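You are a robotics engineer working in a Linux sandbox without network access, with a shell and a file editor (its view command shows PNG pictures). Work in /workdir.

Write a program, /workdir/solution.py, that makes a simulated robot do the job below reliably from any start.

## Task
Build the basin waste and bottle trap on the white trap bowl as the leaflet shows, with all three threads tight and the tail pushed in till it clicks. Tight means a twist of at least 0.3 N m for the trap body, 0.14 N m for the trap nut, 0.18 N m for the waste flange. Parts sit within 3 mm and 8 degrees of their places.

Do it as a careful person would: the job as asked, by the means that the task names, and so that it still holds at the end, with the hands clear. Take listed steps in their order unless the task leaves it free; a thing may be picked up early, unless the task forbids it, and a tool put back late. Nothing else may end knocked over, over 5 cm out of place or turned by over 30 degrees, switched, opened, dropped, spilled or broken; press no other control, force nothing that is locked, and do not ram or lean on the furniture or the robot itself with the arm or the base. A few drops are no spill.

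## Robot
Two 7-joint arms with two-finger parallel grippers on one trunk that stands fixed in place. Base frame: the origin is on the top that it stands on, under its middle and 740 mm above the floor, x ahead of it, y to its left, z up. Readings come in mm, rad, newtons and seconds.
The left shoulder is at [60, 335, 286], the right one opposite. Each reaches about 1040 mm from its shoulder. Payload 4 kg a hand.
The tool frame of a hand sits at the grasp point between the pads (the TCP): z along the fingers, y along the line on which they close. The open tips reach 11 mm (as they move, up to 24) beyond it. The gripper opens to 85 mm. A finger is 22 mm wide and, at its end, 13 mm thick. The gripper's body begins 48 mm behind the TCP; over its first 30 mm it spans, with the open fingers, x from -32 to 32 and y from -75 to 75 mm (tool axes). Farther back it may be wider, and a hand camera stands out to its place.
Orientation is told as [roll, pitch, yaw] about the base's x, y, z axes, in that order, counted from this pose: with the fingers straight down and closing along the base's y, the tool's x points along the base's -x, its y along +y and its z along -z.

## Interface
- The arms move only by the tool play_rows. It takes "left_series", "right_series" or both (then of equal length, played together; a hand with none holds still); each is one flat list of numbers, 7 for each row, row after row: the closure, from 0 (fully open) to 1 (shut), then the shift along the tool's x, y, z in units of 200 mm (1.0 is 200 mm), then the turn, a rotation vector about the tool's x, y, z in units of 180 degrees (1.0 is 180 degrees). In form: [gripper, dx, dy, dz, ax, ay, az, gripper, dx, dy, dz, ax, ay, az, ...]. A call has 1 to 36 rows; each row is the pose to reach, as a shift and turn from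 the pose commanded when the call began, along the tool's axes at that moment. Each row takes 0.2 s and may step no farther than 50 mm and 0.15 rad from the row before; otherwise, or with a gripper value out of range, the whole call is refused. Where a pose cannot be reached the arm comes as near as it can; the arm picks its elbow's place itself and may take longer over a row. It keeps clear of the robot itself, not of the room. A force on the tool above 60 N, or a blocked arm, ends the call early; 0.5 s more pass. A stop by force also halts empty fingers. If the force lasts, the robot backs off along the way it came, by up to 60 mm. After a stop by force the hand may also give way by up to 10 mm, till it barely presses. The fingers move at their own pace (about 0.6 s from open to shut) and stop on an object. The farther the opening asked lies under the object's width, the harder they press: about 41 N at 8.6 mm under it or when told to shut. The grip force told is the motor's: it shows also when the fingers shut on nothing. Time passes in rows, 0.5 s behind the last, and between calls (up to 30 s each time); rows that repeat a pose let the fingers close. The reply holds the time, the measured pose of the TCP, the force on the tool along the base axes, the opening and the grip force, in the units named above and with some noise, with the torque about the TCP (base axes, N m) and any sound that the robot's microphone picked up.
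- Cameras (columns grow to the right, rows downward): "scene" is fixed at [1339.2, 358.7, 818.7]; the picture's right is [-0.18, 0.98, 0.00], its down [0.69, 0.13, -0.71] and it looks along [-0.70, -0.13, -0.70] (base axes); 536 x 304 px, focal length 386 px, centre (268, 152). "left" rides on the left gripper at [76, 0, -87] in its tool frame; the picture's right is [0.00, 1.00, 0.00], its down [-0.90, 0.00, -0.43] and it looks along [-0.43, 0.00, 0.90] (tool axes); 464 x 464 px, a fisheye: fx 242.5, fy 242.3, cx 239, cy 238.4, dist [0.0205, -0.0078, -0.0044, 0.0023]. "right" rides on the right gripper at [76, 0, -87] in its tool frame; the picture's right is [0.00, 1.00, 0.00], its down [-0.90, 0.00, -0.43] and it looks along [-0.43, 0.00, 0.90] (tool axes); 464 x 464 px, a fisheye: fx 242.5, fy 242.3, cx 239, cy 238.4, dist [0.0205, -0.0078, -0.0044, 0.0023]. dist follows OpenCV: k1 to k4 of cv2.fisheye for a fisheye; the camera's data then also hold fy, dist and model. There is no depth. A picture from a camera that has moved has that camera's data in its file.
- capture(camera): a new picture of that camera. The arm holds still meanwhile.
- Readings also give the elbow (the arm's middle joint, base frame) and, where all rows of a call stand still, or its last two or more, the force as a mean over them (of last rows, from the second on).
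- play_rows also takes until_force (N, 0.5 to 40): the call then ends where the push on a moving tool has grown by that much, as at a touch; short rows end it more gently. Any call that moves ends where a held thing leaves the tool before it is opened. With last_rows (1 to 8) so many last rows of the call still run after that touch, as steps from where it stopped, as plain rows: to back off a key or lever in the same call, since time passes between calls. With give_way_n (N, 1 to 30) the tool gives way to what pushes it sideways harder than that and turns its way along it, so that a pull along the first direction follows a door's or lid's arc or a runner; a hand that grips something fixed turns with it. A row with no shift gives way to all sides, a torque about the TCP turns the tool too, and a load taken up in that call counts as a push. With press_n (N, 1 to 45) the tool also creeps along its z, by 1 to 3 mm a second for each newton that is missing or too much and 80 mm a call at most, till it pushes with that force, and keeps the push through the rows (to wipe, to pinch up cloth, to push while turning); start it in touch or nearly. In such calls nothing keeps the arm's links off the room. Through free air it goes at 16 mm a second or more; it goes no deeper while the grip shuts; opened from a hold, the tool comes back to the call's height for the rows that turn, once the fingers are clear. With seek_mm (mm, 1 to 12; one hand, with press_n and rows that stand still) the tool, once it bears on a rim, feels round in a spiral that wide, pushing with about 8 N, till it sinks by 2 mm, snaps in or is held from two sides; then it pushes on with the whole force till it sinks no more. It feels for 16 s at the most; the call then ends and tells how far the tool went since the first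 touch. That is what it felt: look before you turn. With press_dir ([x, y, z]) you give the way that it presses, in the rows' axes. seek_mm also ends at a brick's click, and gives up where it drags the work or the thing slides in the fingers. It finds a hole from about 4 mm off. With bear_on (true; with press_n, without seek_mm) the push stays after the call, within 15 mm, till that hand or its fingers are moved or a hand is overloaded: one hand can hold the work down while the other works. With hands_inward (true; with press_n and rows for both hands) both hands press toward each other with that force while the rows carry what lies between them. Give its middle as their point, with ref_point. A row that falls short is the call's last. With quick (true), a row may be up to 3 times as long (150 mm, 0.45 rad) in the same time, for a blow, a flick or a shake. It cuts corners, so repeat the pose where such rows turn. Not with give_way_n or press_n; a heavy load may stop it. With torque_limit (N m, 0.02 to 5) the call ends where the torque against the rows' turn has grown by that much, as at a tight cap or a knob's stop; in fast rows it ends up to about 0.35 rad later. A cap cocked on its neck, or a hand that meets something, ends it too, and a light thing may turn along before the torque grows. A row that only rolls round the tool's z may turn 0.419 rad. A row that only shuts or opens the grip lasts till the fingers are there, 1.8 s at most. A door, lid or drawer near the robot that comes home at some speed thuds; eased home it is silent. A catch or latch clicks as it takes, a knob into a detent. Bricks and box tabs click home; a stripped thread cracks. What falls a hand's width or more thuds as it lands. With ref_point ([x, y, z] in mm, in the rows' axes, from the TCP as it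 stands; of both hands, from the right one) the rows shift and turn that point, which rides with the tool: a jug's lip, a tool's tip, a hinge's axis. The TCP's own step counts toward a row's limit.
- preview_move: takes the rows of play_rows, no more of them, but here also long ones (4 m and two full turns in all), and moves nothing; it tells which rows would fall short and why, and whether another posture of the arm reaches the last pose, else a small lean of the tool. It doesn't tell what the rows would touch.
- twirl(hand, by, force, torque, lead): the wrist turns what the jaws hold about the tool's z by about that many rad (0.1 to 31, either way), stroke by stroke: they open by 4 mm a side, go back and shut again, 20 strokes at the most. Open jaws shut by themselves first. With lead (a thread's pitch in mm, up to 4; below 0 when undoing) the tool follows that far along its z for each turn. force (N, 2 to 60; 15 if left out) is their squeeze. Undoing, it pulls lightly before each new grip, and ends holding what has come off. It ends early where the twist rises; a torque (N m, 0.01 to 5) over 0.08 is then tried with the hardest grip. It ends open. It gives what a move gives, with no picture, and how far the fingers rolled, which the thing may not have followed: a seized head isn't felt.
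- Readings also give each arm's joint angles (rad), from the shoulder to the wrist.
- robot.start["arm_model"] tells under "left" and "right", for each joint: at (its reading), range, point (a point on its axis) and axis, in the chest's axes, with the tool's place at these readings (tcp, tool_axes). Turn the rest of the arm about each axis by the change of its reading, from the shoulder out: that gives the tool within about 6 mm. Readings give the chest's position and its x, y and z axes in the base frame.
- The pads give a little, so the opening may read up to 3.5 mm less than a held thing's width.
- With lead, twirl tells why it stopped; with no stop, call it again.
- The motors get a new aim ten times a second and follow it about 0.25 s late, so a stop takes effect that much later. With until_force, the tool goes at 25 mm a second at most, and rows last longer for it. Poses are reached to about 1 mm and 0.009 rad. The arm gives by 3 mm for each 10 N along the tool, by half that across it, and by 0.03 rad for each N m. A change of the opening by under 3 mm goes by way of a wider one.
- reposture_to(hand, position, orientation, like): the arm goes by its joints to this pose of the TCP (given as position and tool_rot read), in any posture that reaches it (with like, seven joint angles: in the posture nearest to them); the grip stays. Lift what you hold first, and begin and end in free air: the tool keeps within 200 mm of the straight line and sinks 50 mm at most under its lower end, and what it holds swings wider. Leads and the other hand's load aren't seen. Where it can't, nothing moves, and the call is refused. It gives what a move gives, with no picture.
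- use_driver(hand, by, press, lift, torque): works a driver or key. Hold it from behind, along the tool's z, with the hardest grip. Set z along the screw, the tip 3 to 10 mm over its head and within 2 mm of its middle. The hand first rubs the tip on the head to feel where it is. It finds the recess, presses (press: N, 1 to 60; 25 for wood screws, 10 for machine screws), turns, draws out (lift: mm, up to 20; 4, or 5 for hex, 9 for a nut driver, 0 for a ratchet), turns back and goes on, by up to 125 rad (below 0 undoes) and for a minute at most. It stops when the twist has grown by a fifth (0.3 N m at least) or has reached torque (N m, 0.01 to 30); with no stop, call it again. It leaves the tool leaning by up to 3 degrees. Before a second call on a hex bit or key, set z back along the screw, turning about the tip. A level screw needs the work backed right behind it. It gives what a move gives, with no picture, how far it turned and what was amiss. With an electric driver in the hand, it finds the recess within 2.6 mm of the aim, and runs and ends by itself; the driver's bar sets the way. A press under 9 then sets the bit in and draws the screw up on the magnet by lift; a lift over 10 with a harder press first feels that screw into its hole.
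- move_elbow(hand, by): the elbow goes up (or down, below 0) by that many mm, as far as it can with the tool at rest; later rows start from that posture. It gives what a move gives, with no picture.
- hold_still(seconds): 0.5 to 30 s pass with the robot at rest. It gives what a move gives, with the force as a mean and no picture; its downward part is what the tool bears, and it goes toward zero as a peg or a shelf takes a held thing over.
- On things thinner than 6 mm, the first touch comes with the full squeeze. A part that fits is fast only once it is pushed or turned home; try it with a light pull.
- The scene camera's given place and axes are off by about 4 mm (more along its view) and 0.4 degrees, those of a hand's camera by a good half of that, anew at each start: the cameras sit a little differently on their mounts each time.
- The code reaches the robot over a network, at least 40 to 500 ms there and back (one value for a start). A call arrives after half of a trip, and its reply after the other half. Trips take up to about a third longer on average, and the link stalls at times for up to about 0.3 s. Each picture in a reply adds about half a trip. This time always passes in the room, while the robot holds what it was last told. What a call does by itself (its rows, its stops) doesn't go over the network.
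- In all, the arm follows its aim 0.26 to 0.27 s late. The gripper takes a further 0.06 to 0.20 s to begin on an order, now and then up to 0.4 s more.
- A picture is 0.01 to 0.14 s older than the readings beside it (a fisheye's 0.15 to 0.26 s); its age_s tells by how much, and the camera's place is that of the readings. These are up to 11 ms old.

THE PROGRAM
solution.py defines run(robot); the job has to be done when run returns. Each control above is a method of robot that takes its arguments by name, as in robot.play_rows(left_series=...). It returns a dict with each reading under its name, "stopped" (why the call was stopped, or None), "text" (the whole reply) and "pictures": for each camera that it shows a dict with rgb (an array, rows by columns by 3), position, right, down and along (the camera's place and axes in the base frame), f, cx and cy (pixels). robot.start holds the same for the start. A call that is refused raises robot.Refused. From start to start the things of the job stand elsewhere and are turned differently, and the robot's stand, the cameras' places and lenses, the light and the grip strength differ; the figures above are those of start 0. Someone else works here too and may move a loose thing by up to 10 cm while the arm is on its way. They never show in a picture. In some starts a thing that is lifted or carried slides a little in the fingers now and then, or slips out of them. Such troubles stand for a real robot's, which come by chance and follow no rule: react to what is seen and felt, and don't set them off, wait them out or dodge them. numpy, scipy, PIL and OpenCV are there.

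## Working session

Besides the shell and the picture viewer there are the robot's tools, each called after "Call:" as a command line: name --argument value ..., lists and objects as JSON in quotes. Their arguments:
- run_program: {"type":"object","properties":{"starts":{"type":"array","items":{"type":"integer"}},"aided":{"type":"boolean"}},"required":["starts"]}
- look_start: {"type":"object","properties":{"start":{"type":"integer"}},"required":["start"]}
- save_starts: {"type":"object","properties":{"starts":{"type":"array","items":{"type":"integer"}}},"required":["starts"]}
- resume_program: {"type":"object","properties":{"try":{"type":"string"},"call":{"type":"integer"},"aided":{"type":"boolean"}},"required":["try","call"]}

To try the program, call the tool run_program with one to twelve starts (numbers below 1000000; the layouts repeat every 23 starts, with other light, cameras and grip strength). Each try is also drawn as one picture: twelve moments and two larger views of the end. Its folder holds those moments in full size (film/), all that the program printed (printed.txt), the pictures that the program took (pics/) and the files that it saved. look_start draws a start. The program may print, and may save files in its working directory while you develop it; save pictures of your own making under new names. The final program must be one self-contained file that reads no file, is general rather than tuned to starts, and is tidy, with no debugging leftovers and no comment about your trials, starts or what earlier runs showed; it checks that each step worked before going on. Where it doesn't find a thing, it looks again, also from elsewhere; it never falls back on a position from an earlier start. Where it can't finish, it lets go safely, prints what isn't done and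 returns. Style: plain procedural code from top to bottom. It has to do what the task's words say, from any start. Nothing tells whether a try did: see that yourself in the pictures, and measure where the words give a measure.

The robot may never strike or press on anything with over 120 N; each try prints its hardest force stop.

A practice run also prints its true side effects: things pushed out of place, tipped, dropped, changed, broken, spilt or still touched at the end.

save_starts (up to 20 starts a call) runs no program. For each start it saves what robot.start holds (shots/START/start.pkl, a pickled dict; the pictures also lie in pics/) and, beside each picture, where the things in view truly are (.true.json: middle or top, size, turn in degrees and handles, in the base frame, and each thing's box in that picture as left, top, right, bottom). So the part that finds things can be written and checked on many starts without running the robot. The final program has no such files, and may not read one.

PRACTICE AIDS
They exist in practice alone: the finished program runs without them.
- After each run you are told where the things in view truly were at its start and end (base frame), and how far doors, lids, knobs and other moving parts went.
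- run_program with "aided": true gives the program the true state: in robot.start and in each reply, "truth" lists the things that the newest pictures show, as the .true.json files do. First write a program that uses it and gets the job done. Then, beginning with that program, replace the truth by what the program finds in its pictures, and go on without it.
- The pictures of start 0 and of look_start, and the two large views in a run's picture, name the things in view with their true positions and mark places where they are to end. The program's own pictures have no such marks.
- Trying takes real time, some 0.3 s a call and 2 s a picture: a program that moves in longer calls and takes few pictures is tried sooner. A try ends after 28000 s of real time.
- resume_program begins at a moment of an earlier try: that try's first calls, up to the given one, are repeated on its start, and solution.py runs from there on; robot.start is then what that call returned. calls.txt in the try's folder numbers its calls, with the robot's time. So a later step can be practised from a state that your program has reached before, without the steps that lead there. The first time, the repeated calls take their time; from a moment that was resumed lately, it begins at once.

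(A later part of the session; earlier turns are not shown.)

```bash
cd /workdir; ls; wc -l w/*.py | tail -60; cat w/build.sh
```

```text
__pycache__
pics
runs
shots
solution.py
start0
w
   259 w/plan.py
    24 w/rect.py
   305 w/search.py
    31 w/sg.py
    58 w/shapes.py
    18 w/show.py
    11 w/t1.py
     4 w/t10.py
    20 w/t11.py
    11 w/t12.py
    11 w/t13.py
    13 w/t14.py
    17 w/t15.py
     8 w/t16.py
    17 w/t17.py
    16 w/t18.py
    24 w/t19.py
    18 w/t2.py
    10 w/t20.py
     8 w/t21.py
     9 w/t22.py
     7 w/t23.py
    16 w/t24.py
     7 w/t25.py
    19 w/t26.py
     4 w/t27.py
    21 w/t28.py
     6 w/t29.py
    10 w/t3.py
    20 w/t30.py
    20 w/t31.py
    42 w/t32.py
    24 w/t33.py
    12 w/t34.py
    14 w/t35.py
    16 w/t36.py
     9 w/t37.py
    10 w/t38.py
    31 w/t39.py
    12 w/t4.py
    13 w/t40.py
    19 w/t41.py
    16 w/t42.py
    10 w/t43.py
     6 w/t44.py
    16 w/t45.py
    37 w/t46.py
    13 w/t5.py
    17 w/t6.py
    16 w/t7.py
     8 w/t8.py
    42 w/t9.py
    14 w/tq.py
    12 w/tq2.py
    88 w/trail.py
   309 w/vision.py
   169 w/vision_old.py
    26 w/x1.py
    21 w/x2.py
  3094 total
#!/bin/bash
cd /workdir/w
if [ "$1" = final ]; then cat motion.py shapes.py vision.py search.py plan.py main.py > ../solution.py
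else cat motion.py shapes.py vision.py search.py plan.py main.py trail.py $1 > ../solution.py; fi
python3 -m py_compile ../solution.py && wc -l ../solution.py
```

```bash
cd /workdir; cat w/motion.py
```

```text
from functools import lru_cache
from itertools import product

import numpy as np
import cv2
from scipy.ndimage import maximum_filter1d
from scipy.spatial import cKDTree
from scipy.spatial.transform import Rotation

UP = np.array([0.0, 0.0, 1.0])
TOOL_DOWN = np.diag([-1.0, 1.0, -1.0])
SHOULDER = np.array([60.0, 335.0, 286.0])
S = {}


def unit(v):
    v = np.asarray(v, float)
    return v / (np.linalg.norm(v) + 1e-12)


def turn(vector):
    return Rotation.from_rotvec(vector).as_matrix()


def turn_of(matrix):
    return Rotation.from_matrix(matrix).as_rotvec()


def heading(angle):
    return np.array([np.cos(angle), np.sin(angle), 0.0])


def swing(a, b):
    """The shortest turn that takes direction a to direction b."""
    c = np.cross(a, b)
    return turn(unit(c) * np.arctan2(np.linalg.norm(c), np.dot(a, b)))


def tool(yaw, back=UP):
    """Tool axes for a yaw, with the wrist in direction `back` from the fingers."""
    return swing(UP, unit(back)) @ turn(UP * yaw) @ TOOL_DOWN


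def yaw_of(axes):
    level = swing(-axes[:, 2], UP) @ axes
    return np.arctan2(-level[1, 0], -level[0, 0])


def wrap(angle):
    return (angle + np.pi) % (2 * np.pi) - np.pi


def tip_reach(width):
    return np.interp(width, [0, 18, 30, 43, 56, 68, 85], [24.2, 24.1, 23.6, 22.1, 19.9, 16.8, 10.8])


def call(name, **arguments):
    reply = getattr(S["robot"], name)(**arguments)
    S["now"].update(reply)
    S["heard"] += "".join(line for line in reply["text"].splitlines() if line.startswith("heard"))
    return reply


def pose(hand="left"):
    now = S["now"]
    axes = Rotation.from_euler("xyz", now[hand + "_tool_rot"]).as_matrix() @ TOOL_DOWN
    return np.array(now[hand + "_position"], float), axes


def forward(hand, joints):
    model = S["model"][hand]
    rot, shift, axes, points = np.eye(3), S["chest"], [], []
    for axis, point, angle in zip(model["axis"], model["point"], joints - model["at"]):
        axes.append(rot @ axis)
        points.append(rot @ point + shift)
        step = cv2.Rodrigues(unit(axis) * angle)[0]
        shift = rot @ (point - step @ point) + shift
        rot = rot @ step
    place = rot @ model["tcp"] + shift
    jacobian = np.vstack([np.cross(axes, place - np.array(points)).T / 300, np.array(axes).T])
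    return place, rot @ np.array(model["tool_axes"]).T, jacobian


def inverse(hand, place, axes, seed):
    joints = np.array(seed, float)
    limits = np.array(S["model"][hand]["range"]) + [0.12, -0.12]
    limits[3] += [0.2, 0.1]
    for _ in range(40):
        p, r, jacobian = forward(hand, joints)
        error = np.r_[(place - p) / 300, turn_of(axes @ r.T)]
        size = np.linalg.norm(error)
        if size < 2e-3:
            return joints
        step = jacobian.T @ np.linalg.solve(jacobian @ jacobian.T + 2e-3 * np.eye(6), error * min(1, 0.4 / size))
        joints = np.clip(joints + step, limits[:, 0], limits[:, 1])
    return None


def azimuth_of(place):
    return np.arctan2(place[1] - SHOULDER[1], place[0] - SHOULDER[0])


def roll_for(place, axes):
    """About where the left wrist's last joint stands at this pose."""
    return wrap(np.pi + azimuth_of(place) - yaw_of(axes))


def left_posture(place, axes):
    seed = [-azimuth_of(place), 0.7, 0, 1.3, 0, 1.0, np.clip(roll_for(place, axes), -2.7, 2.7)]
    return inverse("left", place, axes, seed)


def reposture(hand, place, axes, like):
    """Take an arm to a pose by its joints. Tells whether it went."""
    angles = Rotation.from_matrix(axes @ TOOL_DOWN).as_euler("xyz")
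    try:
        return like is not None and not call("reposture_to", hand=hand, position=np.array(place, float).tolist(),
                                             orientation=angles.tolist(), like=np.array(like, float).tolist())["stopped"]
    except S["robot"].Refused:
        return False


def play(hand, path, **options):
    start, axes = pose(hand)
    rows = []
    for place, rot in path:
        rows += [S["closure"][hand], *(axes.T @ (place - start) / 200), *(turn_of(axes.T @ rot) / np.pi)]
    return call("play_rows", **{hand + "_series": [float(v) for v in rows]}, **options)


def rows_between(first, second, pace):
    """How many rows it takes from one pose to another."""
    return max(np.linalg.norm(second[0] - first[0]) / pace, np.linalg.norm(turn_of(second[1] @ first[1].T)) / 0.138)


def between(first, second, pace):
    """Even steps on the straight way from one pose to another."""
    count, spin = int(rows_between(first, second, pace)) + 1, turn_of(second[1] @ first[1].T)
    return [(first[0] + k * (second[0] - first[0]), turn(spin * k) @ first[1]) for k in np.arange(1, count + 1) / count]


def follow(path, hand="left", **options):
    """Play a path in as few calls as may be. Tells whether it ran to its end."""
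    while path:
        axes = pose(hand)[1]
        count = 1
        while count < min(36, len(path)) and np.linalg.norm(turn_of(axes.T @ path[count][1])) < 2.95:
            count += 1
        if play(hand, path[:count], **options)["stopped"]:
            return False
        if len(path) > count and np.linalg.norm(pose(hand)[0] - path[count - 1][0]) > 8:
            return False
        path = path[count:]
    return True


def move(place, axes=None, hand="left", pace=40.0, **options):
    axes = pose(hand)[1] if axes is None else axes
    return follow(between(pose(hand), (np.array(place, float), axes), pace), hand, **options)


def settle(place, axes):
    for _ in range(3):
        p, r = pose()
        if np.linalg.norm(p - place) < 0.5 and np.linalg.norm(turn_of(r.T @ axes)) < 0.01:
            return
        move(place, axes)


def shift(vector, hand="left", pace=40.0, **options):
    return move(pose(hand)[0] + vector, None, hand, pace, **options)


def jaws(width, hand="left"):
    S["closure"][hand] = float(np.clip(1 - width / 85.3, 0, 1))
    rest(hand)
    return S["now"][hand + "_width"]


def rest(hand="left"):
    play(hand, [pose(hand)])
```

```bash
cd /workdir; cat w/plan.py; cat w/shapes.py
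```

```text
SPARE = 14.0


def arm_boxes(width):
    """The gripper with its camera, the block opposite and the wrist."""
    more = [((30, -18, -125), (99, 18, -85)), ((-61, -40, -135), (-30, 40, -98)), ((-48, -48, -330), (48, 48, -125))]
    return np.vstack([hand_boxes(width), more])


def box_points(boxes, count):
    steps = np.stack(np.meshgrid(*[np.linspace(0, 1, count)] * 3), -1).reshape(-1, 3)
    return (boxes[:, None, 0] + steps * (boxes[:, None, 1] - boxes[:, None, 0])).reshape(-1, 3)


def moving_boxes():
    """The left gripper as it is now, with the part that it holds."""
    boxes = arm_boxes(85 * (1 - S["closure"]["left"]) if not S["held"] else S["now"]["left_width"])
    if S["held"]:
        name, foot, axes = S["held"]
        points = foot + bulk(name) @ axes.T
        boxes = np.vstack([boxes, [(points.min(0), points.max(0))]])
    return boxes


def obstacles(but=None):
    """Points on all that stands up from the table: parts, the leaflet and the right hand."""
    clouds = [foot + bulk(name) @ axes.T for name, foot, axes in known() if name != but]
    if "body" in S["stack"]:
        clouds += [S["stack"]["body"][0] + bulk("body")[400::3] @ turn(UP * roll) for roll in np.arange(0, 6, 0.7)]
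    if "leaflet" in S:
        u, v = (grid.ravel() for grid in np.meshgrid(np.linspace(-1, 1, 36), np.linspace(0, 1, 28)))
        clouds.append(S["leaflet"][0] + (np.c_[u, v - 0.5, v] * LEAFLET) @ S["leaflet"][1].T)
    place, axes = pose("right")
    clouds.append(place + box_points(arm_boxes(S["now"]["right_width"]), 5) @ axes.T)
    return np.vstack(clouds)


def clearance(place, axes, boxes, cloud):
    local = (cloud - place) @ axes
    local = local[(np.abs(local[:, :2]) < 135).all(1), None]
    return np.maximum(boxes[:, 0] - local, local - boxes[:, 1]).max(2).min(initial=35)


def sunk(place, axes, boxes):
    """How far these boxes reach into the table, the board or a peg."""
    points = place + box_points(boxes, 4) @ axes.T
    return (ground(points, 1.0) - points[:, 2]).max()


def raised(place, axes, boxes, cloud):
    """The lowest place at or over this one where the hand is clear of everything. The empty hand keeps above all loose
    parts; a part is carried no higher than need be."""
    tops = [(foot + bulk(name) @ own.T)[:, 2].max() for name, (foot, own) in S["things"].items()]
    floor = max(tops + [58]) + 12
    if S["held"] and len(known()) == len(PARTS) - 1:
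        floor = PEGS[-1][3] + 10
    place = place + UP * max(0, floor - place[2] - (box_points(boxes, 2) @ axes[2]).min())
    while clearance(place, axes, boxes, cloud) < 14:
        place = place + UP * 7
    return place


def strain(place, axes):
    """How near a pose takes the left arm to the ends of its joints. It is infinite where the pose is out of reach or
    takes the wrist back among the robot's own stand or low over the leaflet."""
    wrist = place - axes[:, 2] * 310
    if wrist[0] < 220 or wrist[2] < 340 and beyond_leaflet(wrist) < 70:
        return np.inf
    joints = left_posture(place, axes)
    if joints is None:
        return np.inf
    return 3 * (np.maximum(0, np.abs(joints[3:]) - [2.35, 2.2, 1.7, 2.2]) ** 2).sum()


def way_to(goal, axes, pace):
    """Poses on the straight way to a goal, on which the hand turns as it would if each joint went there evenly."""
    way, joints, last = [pose()], np.array(S["now"]["left_joint angles"]), left_posture(goal, axes)
    if last is None:
        return []
    fine = [(way[0][0] + k * (goal - way[0][0]), forward("left", joints + k * (last - joints))[1])
            for k in np.linspace(0, 1, 200)[1:-1]] + [(goal, axes)]
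    for here, ahead in zip(fine, fine[1:]):
        if rows_between(way[-1], ahead, pace) > 1:
            way.append(here)
    return way + [(goal, axes)]


def go(goal, axes):
    """Take the left hand to a pose: up, across over all that is in the way, and down with care."""
    boxes, cloud, pace = moving_boxes(), obstacles(), 28 if S["held"] else 42
    way = way_to(goal, axes, pace)
    if not way:
        return False
    heights = maximum_filter1d([raised(*stop, boxes, cloud)[2] for stop in way], 3)
    path = [way[0]]
    for (place, stop_axes), height in zip(way, heights):
        path += between(path[-1], (np.r_[place[:2], height], stop_axes), pace + 4)
    if not follow(path[1:]):
        return False
    if pose()[0][2] > goal[2] + 2 and not move(goal, axes, pace=5, until_force=8):
        return False
    return np.linalg.norm(pose()[0] - goal) < 6


def view_pose(target, yaw, height):
    """A safe pose over a target, leaning outward or inward no more than the arm's reach asks."""
    boxes, cloud = moving_boxes(), obstacles()
    for lean in np.arange(0, 0.85, 0.1) * np.sign(np.linalg.norm((target - SHOULDER)[:2]) - 450):
        back = UP * np.cos(lean) - heading(azimuth_of(target)) * np.sin(lean)
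        axes = tool(yaw, back)
        place = raised(target + back * (height - target[2]) / back[2], axes, boxes, cloud)
        if strain(place, axes) < np.inf:
            return place, axes
    return None


def side_view(name, yaw):
    """A pose from which a part is in plain view, well to the side of this yaw."""
    place = middle(name, *S["things"][name])
    solids = [solid for other in known() if other[0] != name for solid in pieces(*other)]
    points = S["things"][name][0] + bulk(name)[::10] @ S["things"][name][1].T
    choices = []
    for spin in (-1.5, 1.5, -2.2, 2.2, -0.9, 0.9):
        found = view_pose(place, yaw + spin, points[:, 2].max() + 65)
        if found:
            covered = hidden(found[0] + found[1] @ CAMERA_PLACE, points, solids).mean()
            choices.append((8 * covered + abs(abs(spin) - 1.6) + 0.2 * roll_for(*found) ** 2, found))
    return min(choices, key=lambda choice: choice[0])[1] if choices else None


def grasp_choices(name):
    """Ways to take a part as (cost, tool axes, point between the pads, depth, width), the cheapest first."""
    foot, own = S["things"][name]
    axis, now = own[:, 2], pose()[1]
    level = np.array([0.0, 1, 0]) if is_flat(own) else unit(np.cross(UP, axis))
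    choices = []
    for angle in np.arange(24) * np.pi / 12:
        closing = turn(axis * angle) @ level
        for pitch in np.arange(-32, 33) / 12 if abs(closing[2]) < 0.5 else ():
            along = turn(closing * pitch) @ -axis
            if along[2] < -0.45:
                axes = np.stack([np.cross(closing, along), closing, along], 1)
                roll = abs(roll_for(foot, axes))
                cost = (pitch != 0) + pitch ** 2 + 0.8 * np.arccos(min(1, -along[2])) ** 2 + 2 * closing[2] ** 2
                cost += 0.02 * roll + max(0, roll - 1.8) ** 2 + 0.05 * min(1, np.linalg.norm(axes - now))
                for rank, (height, off, depth, width) in enumerate(PARTS[name]["grips"]):
                    extra = 0.3 * rank + 1.0 * (rank > 0 and pitch == 0) + 1.5 * (off > 0)
                    choices.append((cost + extra, axes, foot + axis * height + closing * off, depth, width))
    return sorted(choices, key=lambda choice: choice[0])


def standoff(name, place, axes):
    """The pose from which the open fingers go straight in: 25 mm short of the part."""
    points = (S["things"][name][0] + bulk(name) @ S["things"][name][1].T - place) @ axes
    return place + axes[:, 2] * (points[:, 2].min() - 45)


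def best_grasp(name):
    """The best way to take a part as (place, axes, width), or None."""
    foot, own = S["things"][name]
    cloud, itself = obstacles(name), foot + bulk(name) @ own.T
    best = np.inf, None
    for cost, axes, contact, depth, width in grasp_choices(name):
        if cost >= best[0]:
            break
        boxes = np.vstack([arm_boxes(width + 2), hand_boxes(width + SPARE)])
        place = contact + axes[:, 2] * (depth - tip_reach(width))
        rise = max(0, sunk(place, axes, boxes) + 0.3 + 1.5 * (1 + axes[2, 2]))
        aside = np.clip(rise / axes[2, 0], -6, 6) if abs(axes[2, 0]) > 0.15 else 0
        place = place + axes[:, 0] * aside + UP * (rise - aside * axes[2, 0])
        across, _, deep = (contact - place) @ axes
        covered = tip_reach(width) - deep
        if abs(across) > 8 or covered < (1.2 if extent(name)[1] < 10 else 3) or clearance(place, axes, boxes, itself) < 0:
            continue
        room = clearance(place, axes, boxes, cloud)
        cost += 0.05 * abs(across) + 0.1 * (depth - covered) + 0.015 * max(0, 12 - room) ** 2
        if room > -0.5 and cost < best[0]:
            ready = standoff(name, place, axes)
            cost += max(strain(p, axes) for p in (place, ready, ready + UP * max(0, 150 - ready[2])))
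            if cost < best[0]:
                best = cost, (place, axes, width)
    return best[1]


def plain_table(spot, radius):
    near = (np.linalg.norm(MAP - spot, axis=2) < radius) & (from_edge(MAP) > 8)
    return (S["table"][near] > 0.3).mean() > 0.97


def free_spots():
    """Places with room to stand a part: those on the board first, and of these the nearest to the hand."""
    cloud = obstacles()
    cloud = cloud[cloud[:, 2] < 200]
    spots = MAP[::5, ::5].reshape(-1, 3)
    reach = np.linalg.norm((spots - SHOULDER)[:, :2], axis=1)
    spots = spots[(reach > 330) & (reach < 660) & (from_edge(spots) > 70) & (beyond_leaflet(spots) > 70)
                  & (beyond_board(spots) < 120)]
    around = spots[:, None] + [radius * heading(angle) for radius in (15, 32) for angle in np.arange(0, 6, 0.5)]
    height = ground(around, 8)
    even = (height.max(1) == height.min(1)) & (height[:, 0] <= BOARD[2])
    spots = spots[even] + UP * height[even, :1]
    room = cKDTree(cloud[:, :2]).query(spots[:, :2])[0]
    cost = np.linalg.norm(spots - pose()[0], axis=1) + 150 * (spots[:, 2] == 0)
    cost += 8 * np.maximum(0, 85 - room) + 3 * np.maximum(0, 130 - from_edge(spots))
    return [spots[k] for k in np.argsort(cost)[:120] if room[k] > 45 and (spots[k, 2] or plain_table(spots[k], 50))]


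def landing(spots):
    """A pose that stands the held part on one of these spots, upright or as nearly so as the hand can lean."""
    name, foot, own = S["held"]
    boxes = np.vstack([arm_boxes(S["now"]["left_width"]), hand_boxes(S["now"]["left_width"] + SPARE)])
    cloud = obstacles()
    pitch = np.arccos(np.clip(-own[2, 2], -1, 1))
    for lean in np.arange(min(pitch, 1.4), -0.01, -0.1):
        for spot in spots[:12]:
            choices = []
            for roll in np.arange(-2.4, 2.5, 0.3):
                level = tool(np.pi + azimuth_of(spot) - roll)
                axes = turn(unit(np.cross(level @ own[:, 2], UP)) * lean) @ level
                place = spot + UP * standing_height(name, pitch - lean) - axes @ middle(name, foot, own)
                drop = max(0, sunk(place, axes, boxes))
                place = place + UP * drop
                room = clearance(place, axes, boxes, cloud)
                if room > 8 and (drop < 5 or lean < 0.1):
                    inward = axes[:, 2] @ -heading(azimuth_of(spot))
                    choices.append((0.1 * abs(roll) + inward - 0.03 * room, place, axes))
            for _, place, axes in sorted(choices, key=lambda choice: choice[0]):
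                if all(strain(place + UP * up, axes) < 0.3 for up in (0, 140)):
                    return place, axes
    return None


def holding_pose(spot):
    """The pose in which the right hand holds the bowl at this spot, from beyond the table's edge."""
    inward = turn(UP * np.radians(-7)) @ -S["edge"][0]
    along = inward * np.cos(np.radians(13)) - UP * np.sin(np.radians(13))
    closing = np.cross(inward, UP)
    return spot * [1, 1, 0] + UP * 27 - inward * 7, np.stack([np.cross(closing, along), closing, along], 1)


def right_posture(place, axes):
    return inverse("right", place, axes, [0.03, 1.34, -0.28, 1.49, 2.16, -1.27, -0.43])


def work_spots():
    """Free places along the table's edge, between the arms, where the right hand can hold the bowl; the best first."""
    between = np.array([410.0, 30, 0])
    between += S["edge"][0] * (from_edge(between) - 79)
    cloud = obstacles("bowl")
    cloud = cloud[from_edge(cloud) > 0]
    spots = []
    for along in np.arange(-90, 91, 15):
        spot = between + along * np.cross(UP, S["edge"][0])
        room = np.linalg.norm((cloud - spot)[:, :2], axis=1).min()
        if room > 60 and plain_table(spot, 50) and right_posture(*holding_pose(spot)) is not None:
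            spots.append((abs(along) + 3 * max(0, 105 - room), spot))
    return [spot for _, spot in sorted(spots, key=lambda choice: choice[0])]

# Sections of the parts as (radius, height above the foot) corners, in mm.
PROFILE = {
    "bowl": [(0, 0), (27.9, 0.5), (28.1, 45.5), (24.1, 45.4), (24.6, 59.1), (21.2, 59.9), (21.2, 4.1), (0, 4)],
    "seal": [(24.8, 0.4), (27.8, 0.3), (27.9, 3.6), (24.8, 3.6)],
    "tube": [(12, 0), (14.5, 0), (14.2, 89.4), (12, 90)],
    "body": [(25, 0.1), (28.5, 0), (28.7, 13.3), (25.8, 13.4), (26, 59.1), (21.7, 61.9), (22.1, 77.6), (17.6, 78),
             (17.7, 54), (13.9, 53.8), (15.4, 46.4), (21, 44), (21.7, 14.2), (24.1, 14)],
    "outlet": [(13, 18), (17.1, 17.9), (17, 39.7), (18.7, 38.7), (19.2, 50.3), (13.3, 49.7)],
    "washer": [(16.6, 0.3), (19.1, 0.3), (19.1, 8.5), (16.6, 8.5)],
    "nut": [(23.2, 0.1), (26.3, 0.1), (26.3, 19.9), (16.6, 19.4), (17.3, 18.5), (22.5, 17)],
    "tail": [(13.4, 0), (15.8, 0.1), (16.7, 63), (26.1, 71.2), (27.2, 76.1), (18.7, 75.7), (16.8, 81.1), (16.2, 79.7),
             (16.8, 68.1), (13, 67)],
    "gasket": [(19.5, 0.3), (26.6, 0.3), (26.7, 4.8), (19.5, 4.8)],
    "flange": [(13.5, 0), (16, 0), (16, 11), (27.8, 12), (29, 17.1), (16, 16.6), (16, 14.9), (13.7, 13.9)],
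    "basket": [(0, 0), (12.3, 0), (12.3, 17), (15, 17.1), (15.4, 18.6), (10.7, 18.6), (10.6, 2), (5.1, 2),
               (4.1, 41.8), (0, 42)],
    "cover": [(4.5, 0), (7.4, 0), (7.4, 15), (22, 15.5), (23.9, 21), (0, 26), (0, 15), (4.5, 15)],
}
PROFILE["barrel"] = PROFILE["body"]
OUTLET_HEIGHT = 34.0
BOARD = np.array([165.0, 117.5, 14.0])
PEGS = [(-120.2, -77.8, 26.5, 24), (-128.7, 72.1, 14, 24), (48.1, -77.8, 25, 24), (108.9, 72.1, 16, 24),
        (-20.5, -6.4, 19, 28), (60.8, -5.7, 11, 31)]
LEAFLET = np.array([210.0, 193.0, 265.0])


# The parts in the leaflet's order. support: the share of its outline that pictures show as edges. tilts: how it may
# lie, in degrees. grips, the one for fitting it first: (height on its axis, distance from that axis, depth behind the
# finger tips, width). on: the part that centres it. rest and seat: the height of its foot when set on and when home.
# ledge: the height of the face round a thin ring's place. thread: (pitch, twist needed, twist aimed at).
PARTS = {
    "bowl": dict(support=0.7, tilts=(15, 90, 180), grips=[(35, 0, 10, 55.7), (22, 0, 10, 55.7)], seat=0),
    "seal": dict(support=0.7, tilts=(15, 30), peg=0, grips=[(2.4, 0, 4.2, 55.6), (2.4, 25, 4, 5.5)], on="bowl",
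                 rest=52.5, seat=46, ledge=46),
    "tube": dict(support=0.65, tilts=(90,), peg=1, grips=[(78, 0, 10, 28.6)], on="bowl", rest=4, seat=4),
    "body": dict(support=0.54, tilts=(16, 92, 180), on="bowl", rest=56, seat=50, thread=(2.0, 0.3, 0.62),
                 grips=[(70, 0, 6, 43.2), (74, 0, 5, 43.2), (50, 0, 8, 51.5), (7, 0, 5, 56.5)]),
    "washer": dict(support=0.69, tilts=(15, 30, 45, 90), on="body", rest=125, seat=125, ledge=128,
                   grips=[(6.5, 0, 4.5, 38.3), (5, 15.7, 4, 7)]),
    "nut": dict(support=0.64, tilts=(17, 34, 90, 163, 180), grips=[(12, 0, 6, 52.3)], on="body", rest=123.5, seat=117,
                thread=(2.0, 0.14, 0.42)),
    "tail": dict(support=0.58, tilts=(82, 180), peg=3, grips=[(73.5, 0, 4.5, 52.3), (45, 0, 8, 32)], on="nut", rest=98,
                 seat=98),
    "gasket": dict(support=0.7, tilts=(15, 30), peg=2, grips=[(3.2, 0, 3.7, 53.5), (3.2, 21.5, 4, 10.3)], on="tail",
                   rest=175, seat=174, ledge=174),
    "flange": dict(support=0.58, tilts=(20, 40, 160, 180), grips=[(14.5, 0, 4.5, 58.5), (6, 0, 5, 32)], on="tail",
                   rest=173.5, seat=168, thread=(1.5, 0.18, 0.36)),
    "basket": dict(support=0.6, tilts=(20, 82, 110, 145), grips=[(35, 0, 7, 8.8), (8, 0, 5, 24.4)], on="flange",
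                   rest=166, seat=166),
    "cover": dict(support=0.65, tilts=(22, 44, 160, 180), grips=[(18.5, 0, 4.5, 47), (6, 0, 5, 15)], on="basket",
                  rest=193.5, seat=193),
}

# Hand poses (x, y, z, yaw in degrees, outward lean) whose views together cover the left arm's part of the table.
LOOKOUTS = [(430, 340, 250, 135, 0), (600, 440, 250, 135, 0), (730, 540, 230, 135, 0.35), (760, 540, 230, 215, 0.45),
            (640, 380, 230, 225, 0.1), (640, 260, 230, 300, 0), (460, 230, 230, 225, 0), (420, 70, 230, 225, 0),
            (380, 130, 230, 135, 0)]
```

```bash
cd /workdir; cat w/main.py
```

```text
def straighten(place, yaw):
    """Bring the left arm, by its joints, into its easy posture with the fingers straight down."""
    reposture("left", place, tool(yaw), left_posture(place, tool(yaw)))


def start_up(robot):
    S.update(robot=robot, now=dict(robot.start), heard="", closure={"left": 0.0, "right": 0.0}, held=None, lost=None,
             things={}, stack={}, chest=np.array(robot.start["chest position"]))
    S["model"] = {hand: {key: np.array(value) for key, value in arm.items()}
                  for hand, arm in robot.start["arm_model"].items()}
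    S["mount stiffness"] = np.diag(1 / np.array([1.5, 1.5, 3, 0.4, 0.4, 0.4]) ** 2)
    set_mount(np.zeros(6))
    S["right at rest"] = *pose("right"), robot.start["right_joint angles"]
    shift(UP * max(0, 330 - pose()[0][2]))
    move([480, 330, 330])
    straighten(np.array([480, 330, 300.0]), np.radians(135))


def looks_from(poses):
    return [look() for found in poses if found and go(*found)]


def survey(spin):
    """Look over the whole table and find all parts that are still loose."""
    S["closure"]["left"] = 0.0
    boxes, cloud, poses = moving_boxes(), obstacles(), []
    for *place, yaw, lean in LOOKOUTS:
        axes = tool(np.radians(yaw) + spin, UP * np.cos(lean) - heading(azimuth_of(place)) * np.sin(lean))
        poses.append((raised(np.array(place, float), axes, boxes, cloud), axes))
    views = looks_from(poses)
    if not S["stack"] and not find_furniture(views):
        return False
    search([name for name in PARTS if name not in S["stack"]], views)
    if not S["stack"]:
        flat = [(name, foot, axes, nearest_views(views, foot, 5), FLAT) for name, foot, axes in known() if is_flat(axes)]
        S["board"], *poses = calibrate([("board", *S["board"], views, FLAT)] + flat, (3, 2.5, 2, 2), 0.02)
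        S["things"].update((sighting[0], found) for sighting, found in zip(flat, poses))
    return True


def hunt(name, count):
    """Find a part that is not where it was thought to be: by turns near that place and all over the table."""
    around, S["lost"], S["closure"]["left"] = S["lost"], None, 0.0
    if S["stack"] and (count == 2 or around is not None and np.linalg.norm((around - axis_for(name))[:2]) < 60):
        check_stack(name, spin=-0.25 * count)
        if name in S["stack"] or name in S["things"]:
            return
    if around is None or count % 2:
        survey(0.4 * (count // 2) * (-1) ** (count // 2))
    else:
        around = around * [1, 1, 0]
        views = looks_from([view_pose(around, np.pi + azimuth_of(around) + spin, 210) for spin in (-1.6, 0, 1.6)])
        search([name], views, around, 190, doubt=0.7)


def lose(name):
    S["lost"] = middle(name, *S["things"].pop(name))


def confirm(name, views):
    """Fit a part to close views; the last of them has to show it too. A part that they don't show counts as lost."""
    value, _, foot, axes = refit(name, views)
    if min(value, merit(name, foot, axes, views[-1:]) + 0.1) < 0.6:
        lose(name)
        return False
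    if is_flat(axes) and value > 0.8 and len(views) > 1:
        foot, axes = calibrate([(name, foot, axes, views, FLAT)], (3, 2.5, 2), 0.1)[0]
    S["things"][name] = foot, axes
    return True


def inspect(name):
    """Look at a part from the side and then from where the fingers go in. Gives the way to take it, or None."""
    grasp = best_grasp(name)
    S["closure"]["left"] = 0.0
    views = looks_from([side_view(name, yaw_of(grasp[1] if grasp else pose()[1]))])
    for _ in range(3):
        if grasp:
            S["closure"]["left"] = max(0, 1 - (grasp[2] + SPARE) / 85.3)
        nearer = looks_from([(standoff(name, *grasp[:2]), grasp[1]) if grasp else side_view(name, yaw_of(pose()[1]))])
        if not nearer:
            break
        views += nearer
        if not confirm(name, views):
            return None
        planned, grasp = grasp, best_grasp(name)
        if planned and grasp and planned[2] == grasp[2] and np.linalg.norm(planned[1] - grasp[1]) < 0.2:
            return grasp
    lose(name)
    return None


def note_held(name, foot, own):
    """Note how a part lies in the hand, given its pose in the room."""
    place, axes = pose()
    S["held"] = name, (foot - place) @ axes, axes.T @ own


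def held_pose():
    (_, foot, own), (place, axes) = S["held"], pose()
    return place + axes @ foot, axes @ own


def holding():
    """Whether the part is still between the fingers; if not, note where it left them."""
    rest()
    if S["now"]["left_width"] < 2.5:
        S["lost"], S["held"] = held_pose()[0], None
    return S["held"] is not None


def lift(way):
    """Raise the held part; one that is caught is let go and looked for anew. Tells whether it is still in the hand."""
    free = shift(way, pace=6, until_force=20)
    if holding() and not free:
        S["lost"] = held_pose()[0]
        let_go()
    return S["held"] is not None


def pick(name):
    grasp = inspect(name)
    if not grasp:
        return
    place, axes, width = grasp
    ready = standoff(name, place, axes)
    settle(ready, axes)
    if move(place, axes, pace=4, until_force=6):
        settle(place, axes)
    if np.linalg.norm(pose()[0] - place) < 2 and abs(jaws(0) - width) < 3.5:
        note_held(name, *S["things"].pop(name))
        lift(30 * unit(UP - axes[:, 2]))
    else:
        jaws(width + SPARE)
        move(ready, axes, pace=10)


def slid():
    """Look how the part lies between the fingers, and note it. Tells whether that is far from what was thought."""
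    name, (foot, own), views, (place, axes) = S["held"][0], held_pose(), [look()], pose()
    pads, found = place + axes[:, 2] * 15, []
    for across, deep, pitch in product((0, -5, 5), (0, -4, 5), (0, -0.2, 0.2)):
        swung = turn(axes[:, 1] * pitch)
        guess = fit(name, pads + swung @ (foot - pads) + axes @ [across, 0, deep], swung @ own, views, FREE)
        off = middle(name, *guess) - middle(name, foot, own)
        moved = max(np.linalg.norm(off) / 3, np.linalg.norm(guess[1][:, 2] - own[:, 2]) / 0.08)
        if abs(off @ axes[:, 1]) < 2.5:
            found.append((merit(name, *guess, views) * (1 - 0.06 * min(moved, 2.5)), moved, guess))
    value, moved, guess = max(found, key=lambda offer: offer[0], default=(0, 0, None))
    if value > 0.55:
        note_held(name, *guess)
    return value > 0.55 and moved > 1


def let_go():
    """Open the fingers round the part and draw them back."""
    S["held"] = None
    jaws(S["now"]["left_width"] + SPARE)
    shift(-pose()[1][:, 2] * 50, pace=12)


def set_down(spots):
    """Stand the held part on one of these spots. Tells whether it was let go there."""
    for _ in range(3):
        found = landing(spots)
        if not found:
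            return False
        arrived = go(found[0] + UP * 25, found[1])
        if not holding() or not arrived:
            return False
        if not slid():
            break
    move(found[0] - UP * 8, found[1], pace=2, until_force=4)
    if not holding():
        return False
    name, (foot, own) = S["held"][0], held_pose()
    let_go()
    S["things"][name] = np.r_[foot[:2], ground(foot)], swing(own[:, 2], UP) @ own
    return True


def stack_top():
    return max(foot[2] + extent(name)[1] for name, (foot, _) in S["stack"].items())


def axis_for(name):
    return S["stack"][PARTS[name]["on"]][0] * [1, 1, 0]


def working_yaw(spin=0.0):
    """The left hand's yaw over the stack at which it stays clear of the right hand."""
    return np.arctan2(-S["edge"][0][1], -S["edge"][0][0]) + 0.61 + spin


def looks_over(place, spins):
    return looks_from([(place, tool(working_yaw(spin))) for spin in spins])


def hold_bowl():
    """Take the standing bowl in the right hand, which holds it for the rest of the job, and measure its axis."""
    S["closure"]["left"] = 0.0
    spot = S["things"]["bowl"][0]
    aside = spot - S["edge"][0] * 90 + UP * 250
    views = looks_over(spot + UP * 130, (1.57, 0))
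    if not views or not confirm("bowl", views) or S["things"]["bowl"][1][2, 2] < 0.99 or not go(aside, tool(working_yaw())):
        return
    place, axes = holding_pose(S["things"]["bowl"][0])
    clear = place - axes[:, 2] * 90 + UP * 110
    if not reposture("right", clear, axes, right_posture(clear, axes)):
        return
    move(place - axes[:, 2] * 70 + UP * 10, axes, "right")
    move(place - axes[:, 2] * 70, axes, "right", pace=5, until_force=10)
    if confirm("bowl", [look()]) and np.linalg.norm(S["things"]["bowl"][0] - spot) < 10:
        if move(place, axes, "right", pace=5, until_force=10) and abs(jaws(0, "right") - 55.7) < 3:
            foot = S["things"]["bowl"][0]
            views = looks_over(foot + UP * 135, (0, 1.57, -1.0))
            S["things"].pop("bowl")
            S["stack"]["bowl"] = calibrate([("bowl", foot, np.eye(3), views, FLAT)], (5, 4, 3, 2.5, 2, 2), 0.1)[0][0], np.eye(3)
            return
    jaws(85.3, "right")
    move(place - axes[:, 2] * 70, axes, "right", pace=10)
    move(clear, axes, "right")
    reposture("right", *S["right at rest"])


def over_stack(name, height):
    """The hand's pose in which the held part stands upright on the stack's axis, its foot at this height."""
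    _, foot, own = S["held"]
    axes = tool(working_yaw(1.57 if "thread" in PARTS[name] else 0))
    axes = swing(axes @ own[:, 2], UP) @ axes
    return axis_for(name) + UP * height - axes @ foot, axes


def well_held(name):
    """Whether the part lies in the hand so that it can be put in its place, and turned there if it has a thread."""
    _, foot, own = S["held"]
    lean, width = np.arccos(min(1, -own[2, 2])), PARTS[name]["grips"][0][3]
    if abs(S["now"]["left_width"] - width) > 3.5:
        return False
    if "thread" in PARTS[name]:
        return lean < 0.12 and abs(middle(name, foot, own)[0]) < 5
    return lean < (0.12 if name == "tail" else 0.3)


def is_down(name, margin):
    """Whether the held part is as far down as the hand can bring it: in its place, or with the fingers on its ledge."""
    if name == "tail":
        return "snap" in S["heard"]
    place, axes = pose()
    tips = place[2] + (box_points(hand_boxes(S["now"]["left_width"]), 2) @ axes[2]).min()
    return held_pose()[0][2] < PARTS[name]["rest"] + margin or tips < PARTS[name].get("ledge", 0) + 1


def lower(name):
    """Lower the held part into its place. Where it stops short it is felt round for; a thin ring, which would tip in
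    the fingers, is tried a little to the side instead. Tells whether it got there."""
    height, ring = PARTS[name]["rest"], "ledge" in PARTS[name]
    force = 16 if name == "tail" else 3.5 if ring else 5
    S["heard"] = ""
    for aside in [0] + [heading(2.4 * k) * (0.8 + 0.12 * k) for k in range(10) if ring]:
        place, axes = over_stack(name, stack_top() + 4.5)
        move(place + aside, axes, pace=4, until_force=5)
        settle(place + aside, axes)
        place = over_stack(name, height - (0 if name == "seal" else 2.5))[0]
        move(place + aside, axes, pace=0.7 if ring else 2, until_force=force)
        if not holding():
            return False
        if is_down(name, 2.5):
            return True
    if not ring and (name != "tail" or held_pose()[0][2] > height + 2.5):
        play("left", [pose()] * 3, press_n=force + 5, seek_mm=3, press_dir=(-axes[2]).tolist())
    if name == "tail" and not is_down(name, 0) and held_pose()[0][2] < height + 25:
        move(*over_stack(name, height - 12), pace=1.5, until_force=25)
    return holding() and is_down(name, 3.3)


def tighten(aim):
    """Grip hard and turn on in small steps till both wrists feel this twist twice running. Tells whether they did."""
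    if S["now"]["left_joint angles"][6] > 1.7:
        move(pose()[0], turn(UP * 1.5) @ pose()[1])
    jaws(0)
    twists = [0, 0]
    for _ in range(60):
        place, axes = pose()
        play("left", [(place, axes @ turn(UP * (0.01 if max(twists[-2:]) > 0.7 * aim else 0.017)))] * 3)
        twists.append((S["now"]["left_wrist_torque"][2] - S["now"]["right_wrist_torque"][2]) / 2)
        if min(twists[-2:]) > 0.9 * aim and max(twists[-2:]) > aim or twists[-1] > 1.4 * aim:
            return True
    return False


def twirl(by, pitch, **options):
    reply = call("twirl", hand="left", by=by, force=14, lead=pitch * np.sign(by), **options)
    S["closure"]["left"] = 1 - reply["left_width"] / 85.3
    return reply


def screw(name):
    """Screw the held part down. Tells whether it is tight and all the way down; if not, it is undone again."""
    (pitch, needed, aim), (height, _, depth, width) = PARTS[name]["thread"], PARTS[name]["grips"][0]
    travel, rolled = PARTS[name]["rest"] - PARTS[name]["seat"], 0
    for by in (2,) + (25,) * 6:
        reply = twirl(by, pitch, torque=0.9 * needed)
        rolled += abs(reply["fingers rolled"])
        sunk_by = rolled / (2 * np.pi) * pitch
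        centred = axis_for(name) + UP * (PARTS[name]["rest"] - min(sunk_by, travel) + height - depth + tip_reach(width))
        move(centred, tool(yaw_of(pose()[1])), pace=2, until_force=5)
        if reply["stopped"] and tighten(aim):
            if sunk_by > 0.7 * travel:
                return True
            break
        if sunk_by > 2.5 * travel:
            break
    twirl(-min(rolled + 4, 25), pitch)
    jaws(0)
    note_held(name, axis_for(name) + UP * (pose()[0][2] - height + depth - tip_reach(width)), np.eye(3))
    return False


def check_stack(name, felt=False, spin=0.0):
    """Look at the stack from two sides, and note the part as in its place, as loose up there or as lost.
    Less is asked of the pictures where the hand has felt it go home."""
    shape, seat = "barrel" if name == "body" else name, axis_for(name) + UP * PARTS[name]["seat"]
    top = max(stack_top(), seat[2] + extent(name)[1])
    S["closure"]["left"] = 0.0
    views = looks_over(axis_for(name) + UP * max(top + 55, 135), (spin, spin + 1.57))
    seated = fit(shape, seat, np.eye(3), views, FLAT)[0], np.eye(3)
    loose = []
    for height, angle in product(np.linspace(seat[2] + 4, max(stack_top(), seat[2] + 8), 3), np.arange(7)):
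        foot, axes = fit(shape, axis_for(name) + UP * height, turn(heading(angle * np.pi / 3) * 0.25 * (angle > 0)), views, FREE)
        if np.linalg.norm(foot - seated[0]) > 2.5 or tilt_of(axes) > 0.12:
            loose.append((merit(shape, foot, axes, views), foot, axes))
    value, foot, axes = max(loose, key=lambda offer: offer[0], default=(0, None, None))
    least = max(0.35, 0.6 * value) if felt else max(0.55, 0.75 * value)
    if merit(shape, *seated, views) > least and np.linalg.norm(seated[0] - seat) < 3:
        S["stack"][name] = seated
    elif value > 0.6:
        rolls = [axes @ turn(UP * roll) for roll in np.arange(0, 2 * np.pi, 0.1 if name == "body" else 7)]
        S["things"][name] = foot, max(rolls, key=lambda rolled: support(name, foot, rolled, views))
    else:
        S["lost"] = seat - 70 * S["edge"][0]


def insert(name):
    """Put the held part in its place on the stack. Tells whether the hand is empty afterwards."""
    threaded = "thread" in PARTS[name]
    for _ in range(5):
        if not well_held(name):
            return False
        arrived = go(*over_stack(name, stack_top() + 22))
        if not holding():
            return True
        if not arrived or slid() or not well_held(name):
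            continue
        if lower(name) and (not threaded or screw(name)):
            let_go()
            if threaded:
                shift(UP * 30)
                straighten(pose()[0], working_yaw())
            check_stack(name, felt="ledge" not in PARTS[name])
            return True
        if not S["held"] or not lift(UP * max(5, stack_top() + 22 - held_pose()[0][2])):
            return True
    return False


def add(name):
    """Take a part from wherever it is to its place. Tells whether it is there."""
    hunts = 0
    for _ in range(20):
        if name in S["stack"] or hunts > 5:
            break
        if S["held"] and name == "bowl":
            if set_down(work_spots()):
                hold_bowl()
        elif S["held"]:
            if not insert(name):
                set_down(free_spots())
        elif name in S["things"]:
            pick(name)
        else:
            hunt(name, hunts)
            hunts += 1
    return name in S["stack"]


def withdraw():
    """Set down what the left hand may still hold, and take both hands clear of the work."""
    for _ in range(3):
        if S["held"] and holding():
            set_down(free_spots())
    if S["held"]:
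        shift(UP * (10 - pose()[0][2]), pace=4, until_force=5)
        let_go()
    S["closure"]["left"] = 0.0
    go(np.array([480.0, 300, 300]), tool(np.pi))
    if S["closure"]["right"]:
        jaws(85.3, "right")
        shift(-pose("right")[1][:, 2] * 85, "right", pace=10)


def run(robot):
    try:
        start_up(robot)
        if any(survey(spin) for spin in (0, 0.4, -0.4)):
            for name in PARTS:
                if not add(name):
                    break
    except robot.Refused as refusal:
        print("A move was refused:", refusal)
    withdraw()
    missing = [name for name in PARTS if name not in S["stack"]]
    print("Not done, still to be fitted: " + ", ".join(missing) if missing else "The trap is built.")
```

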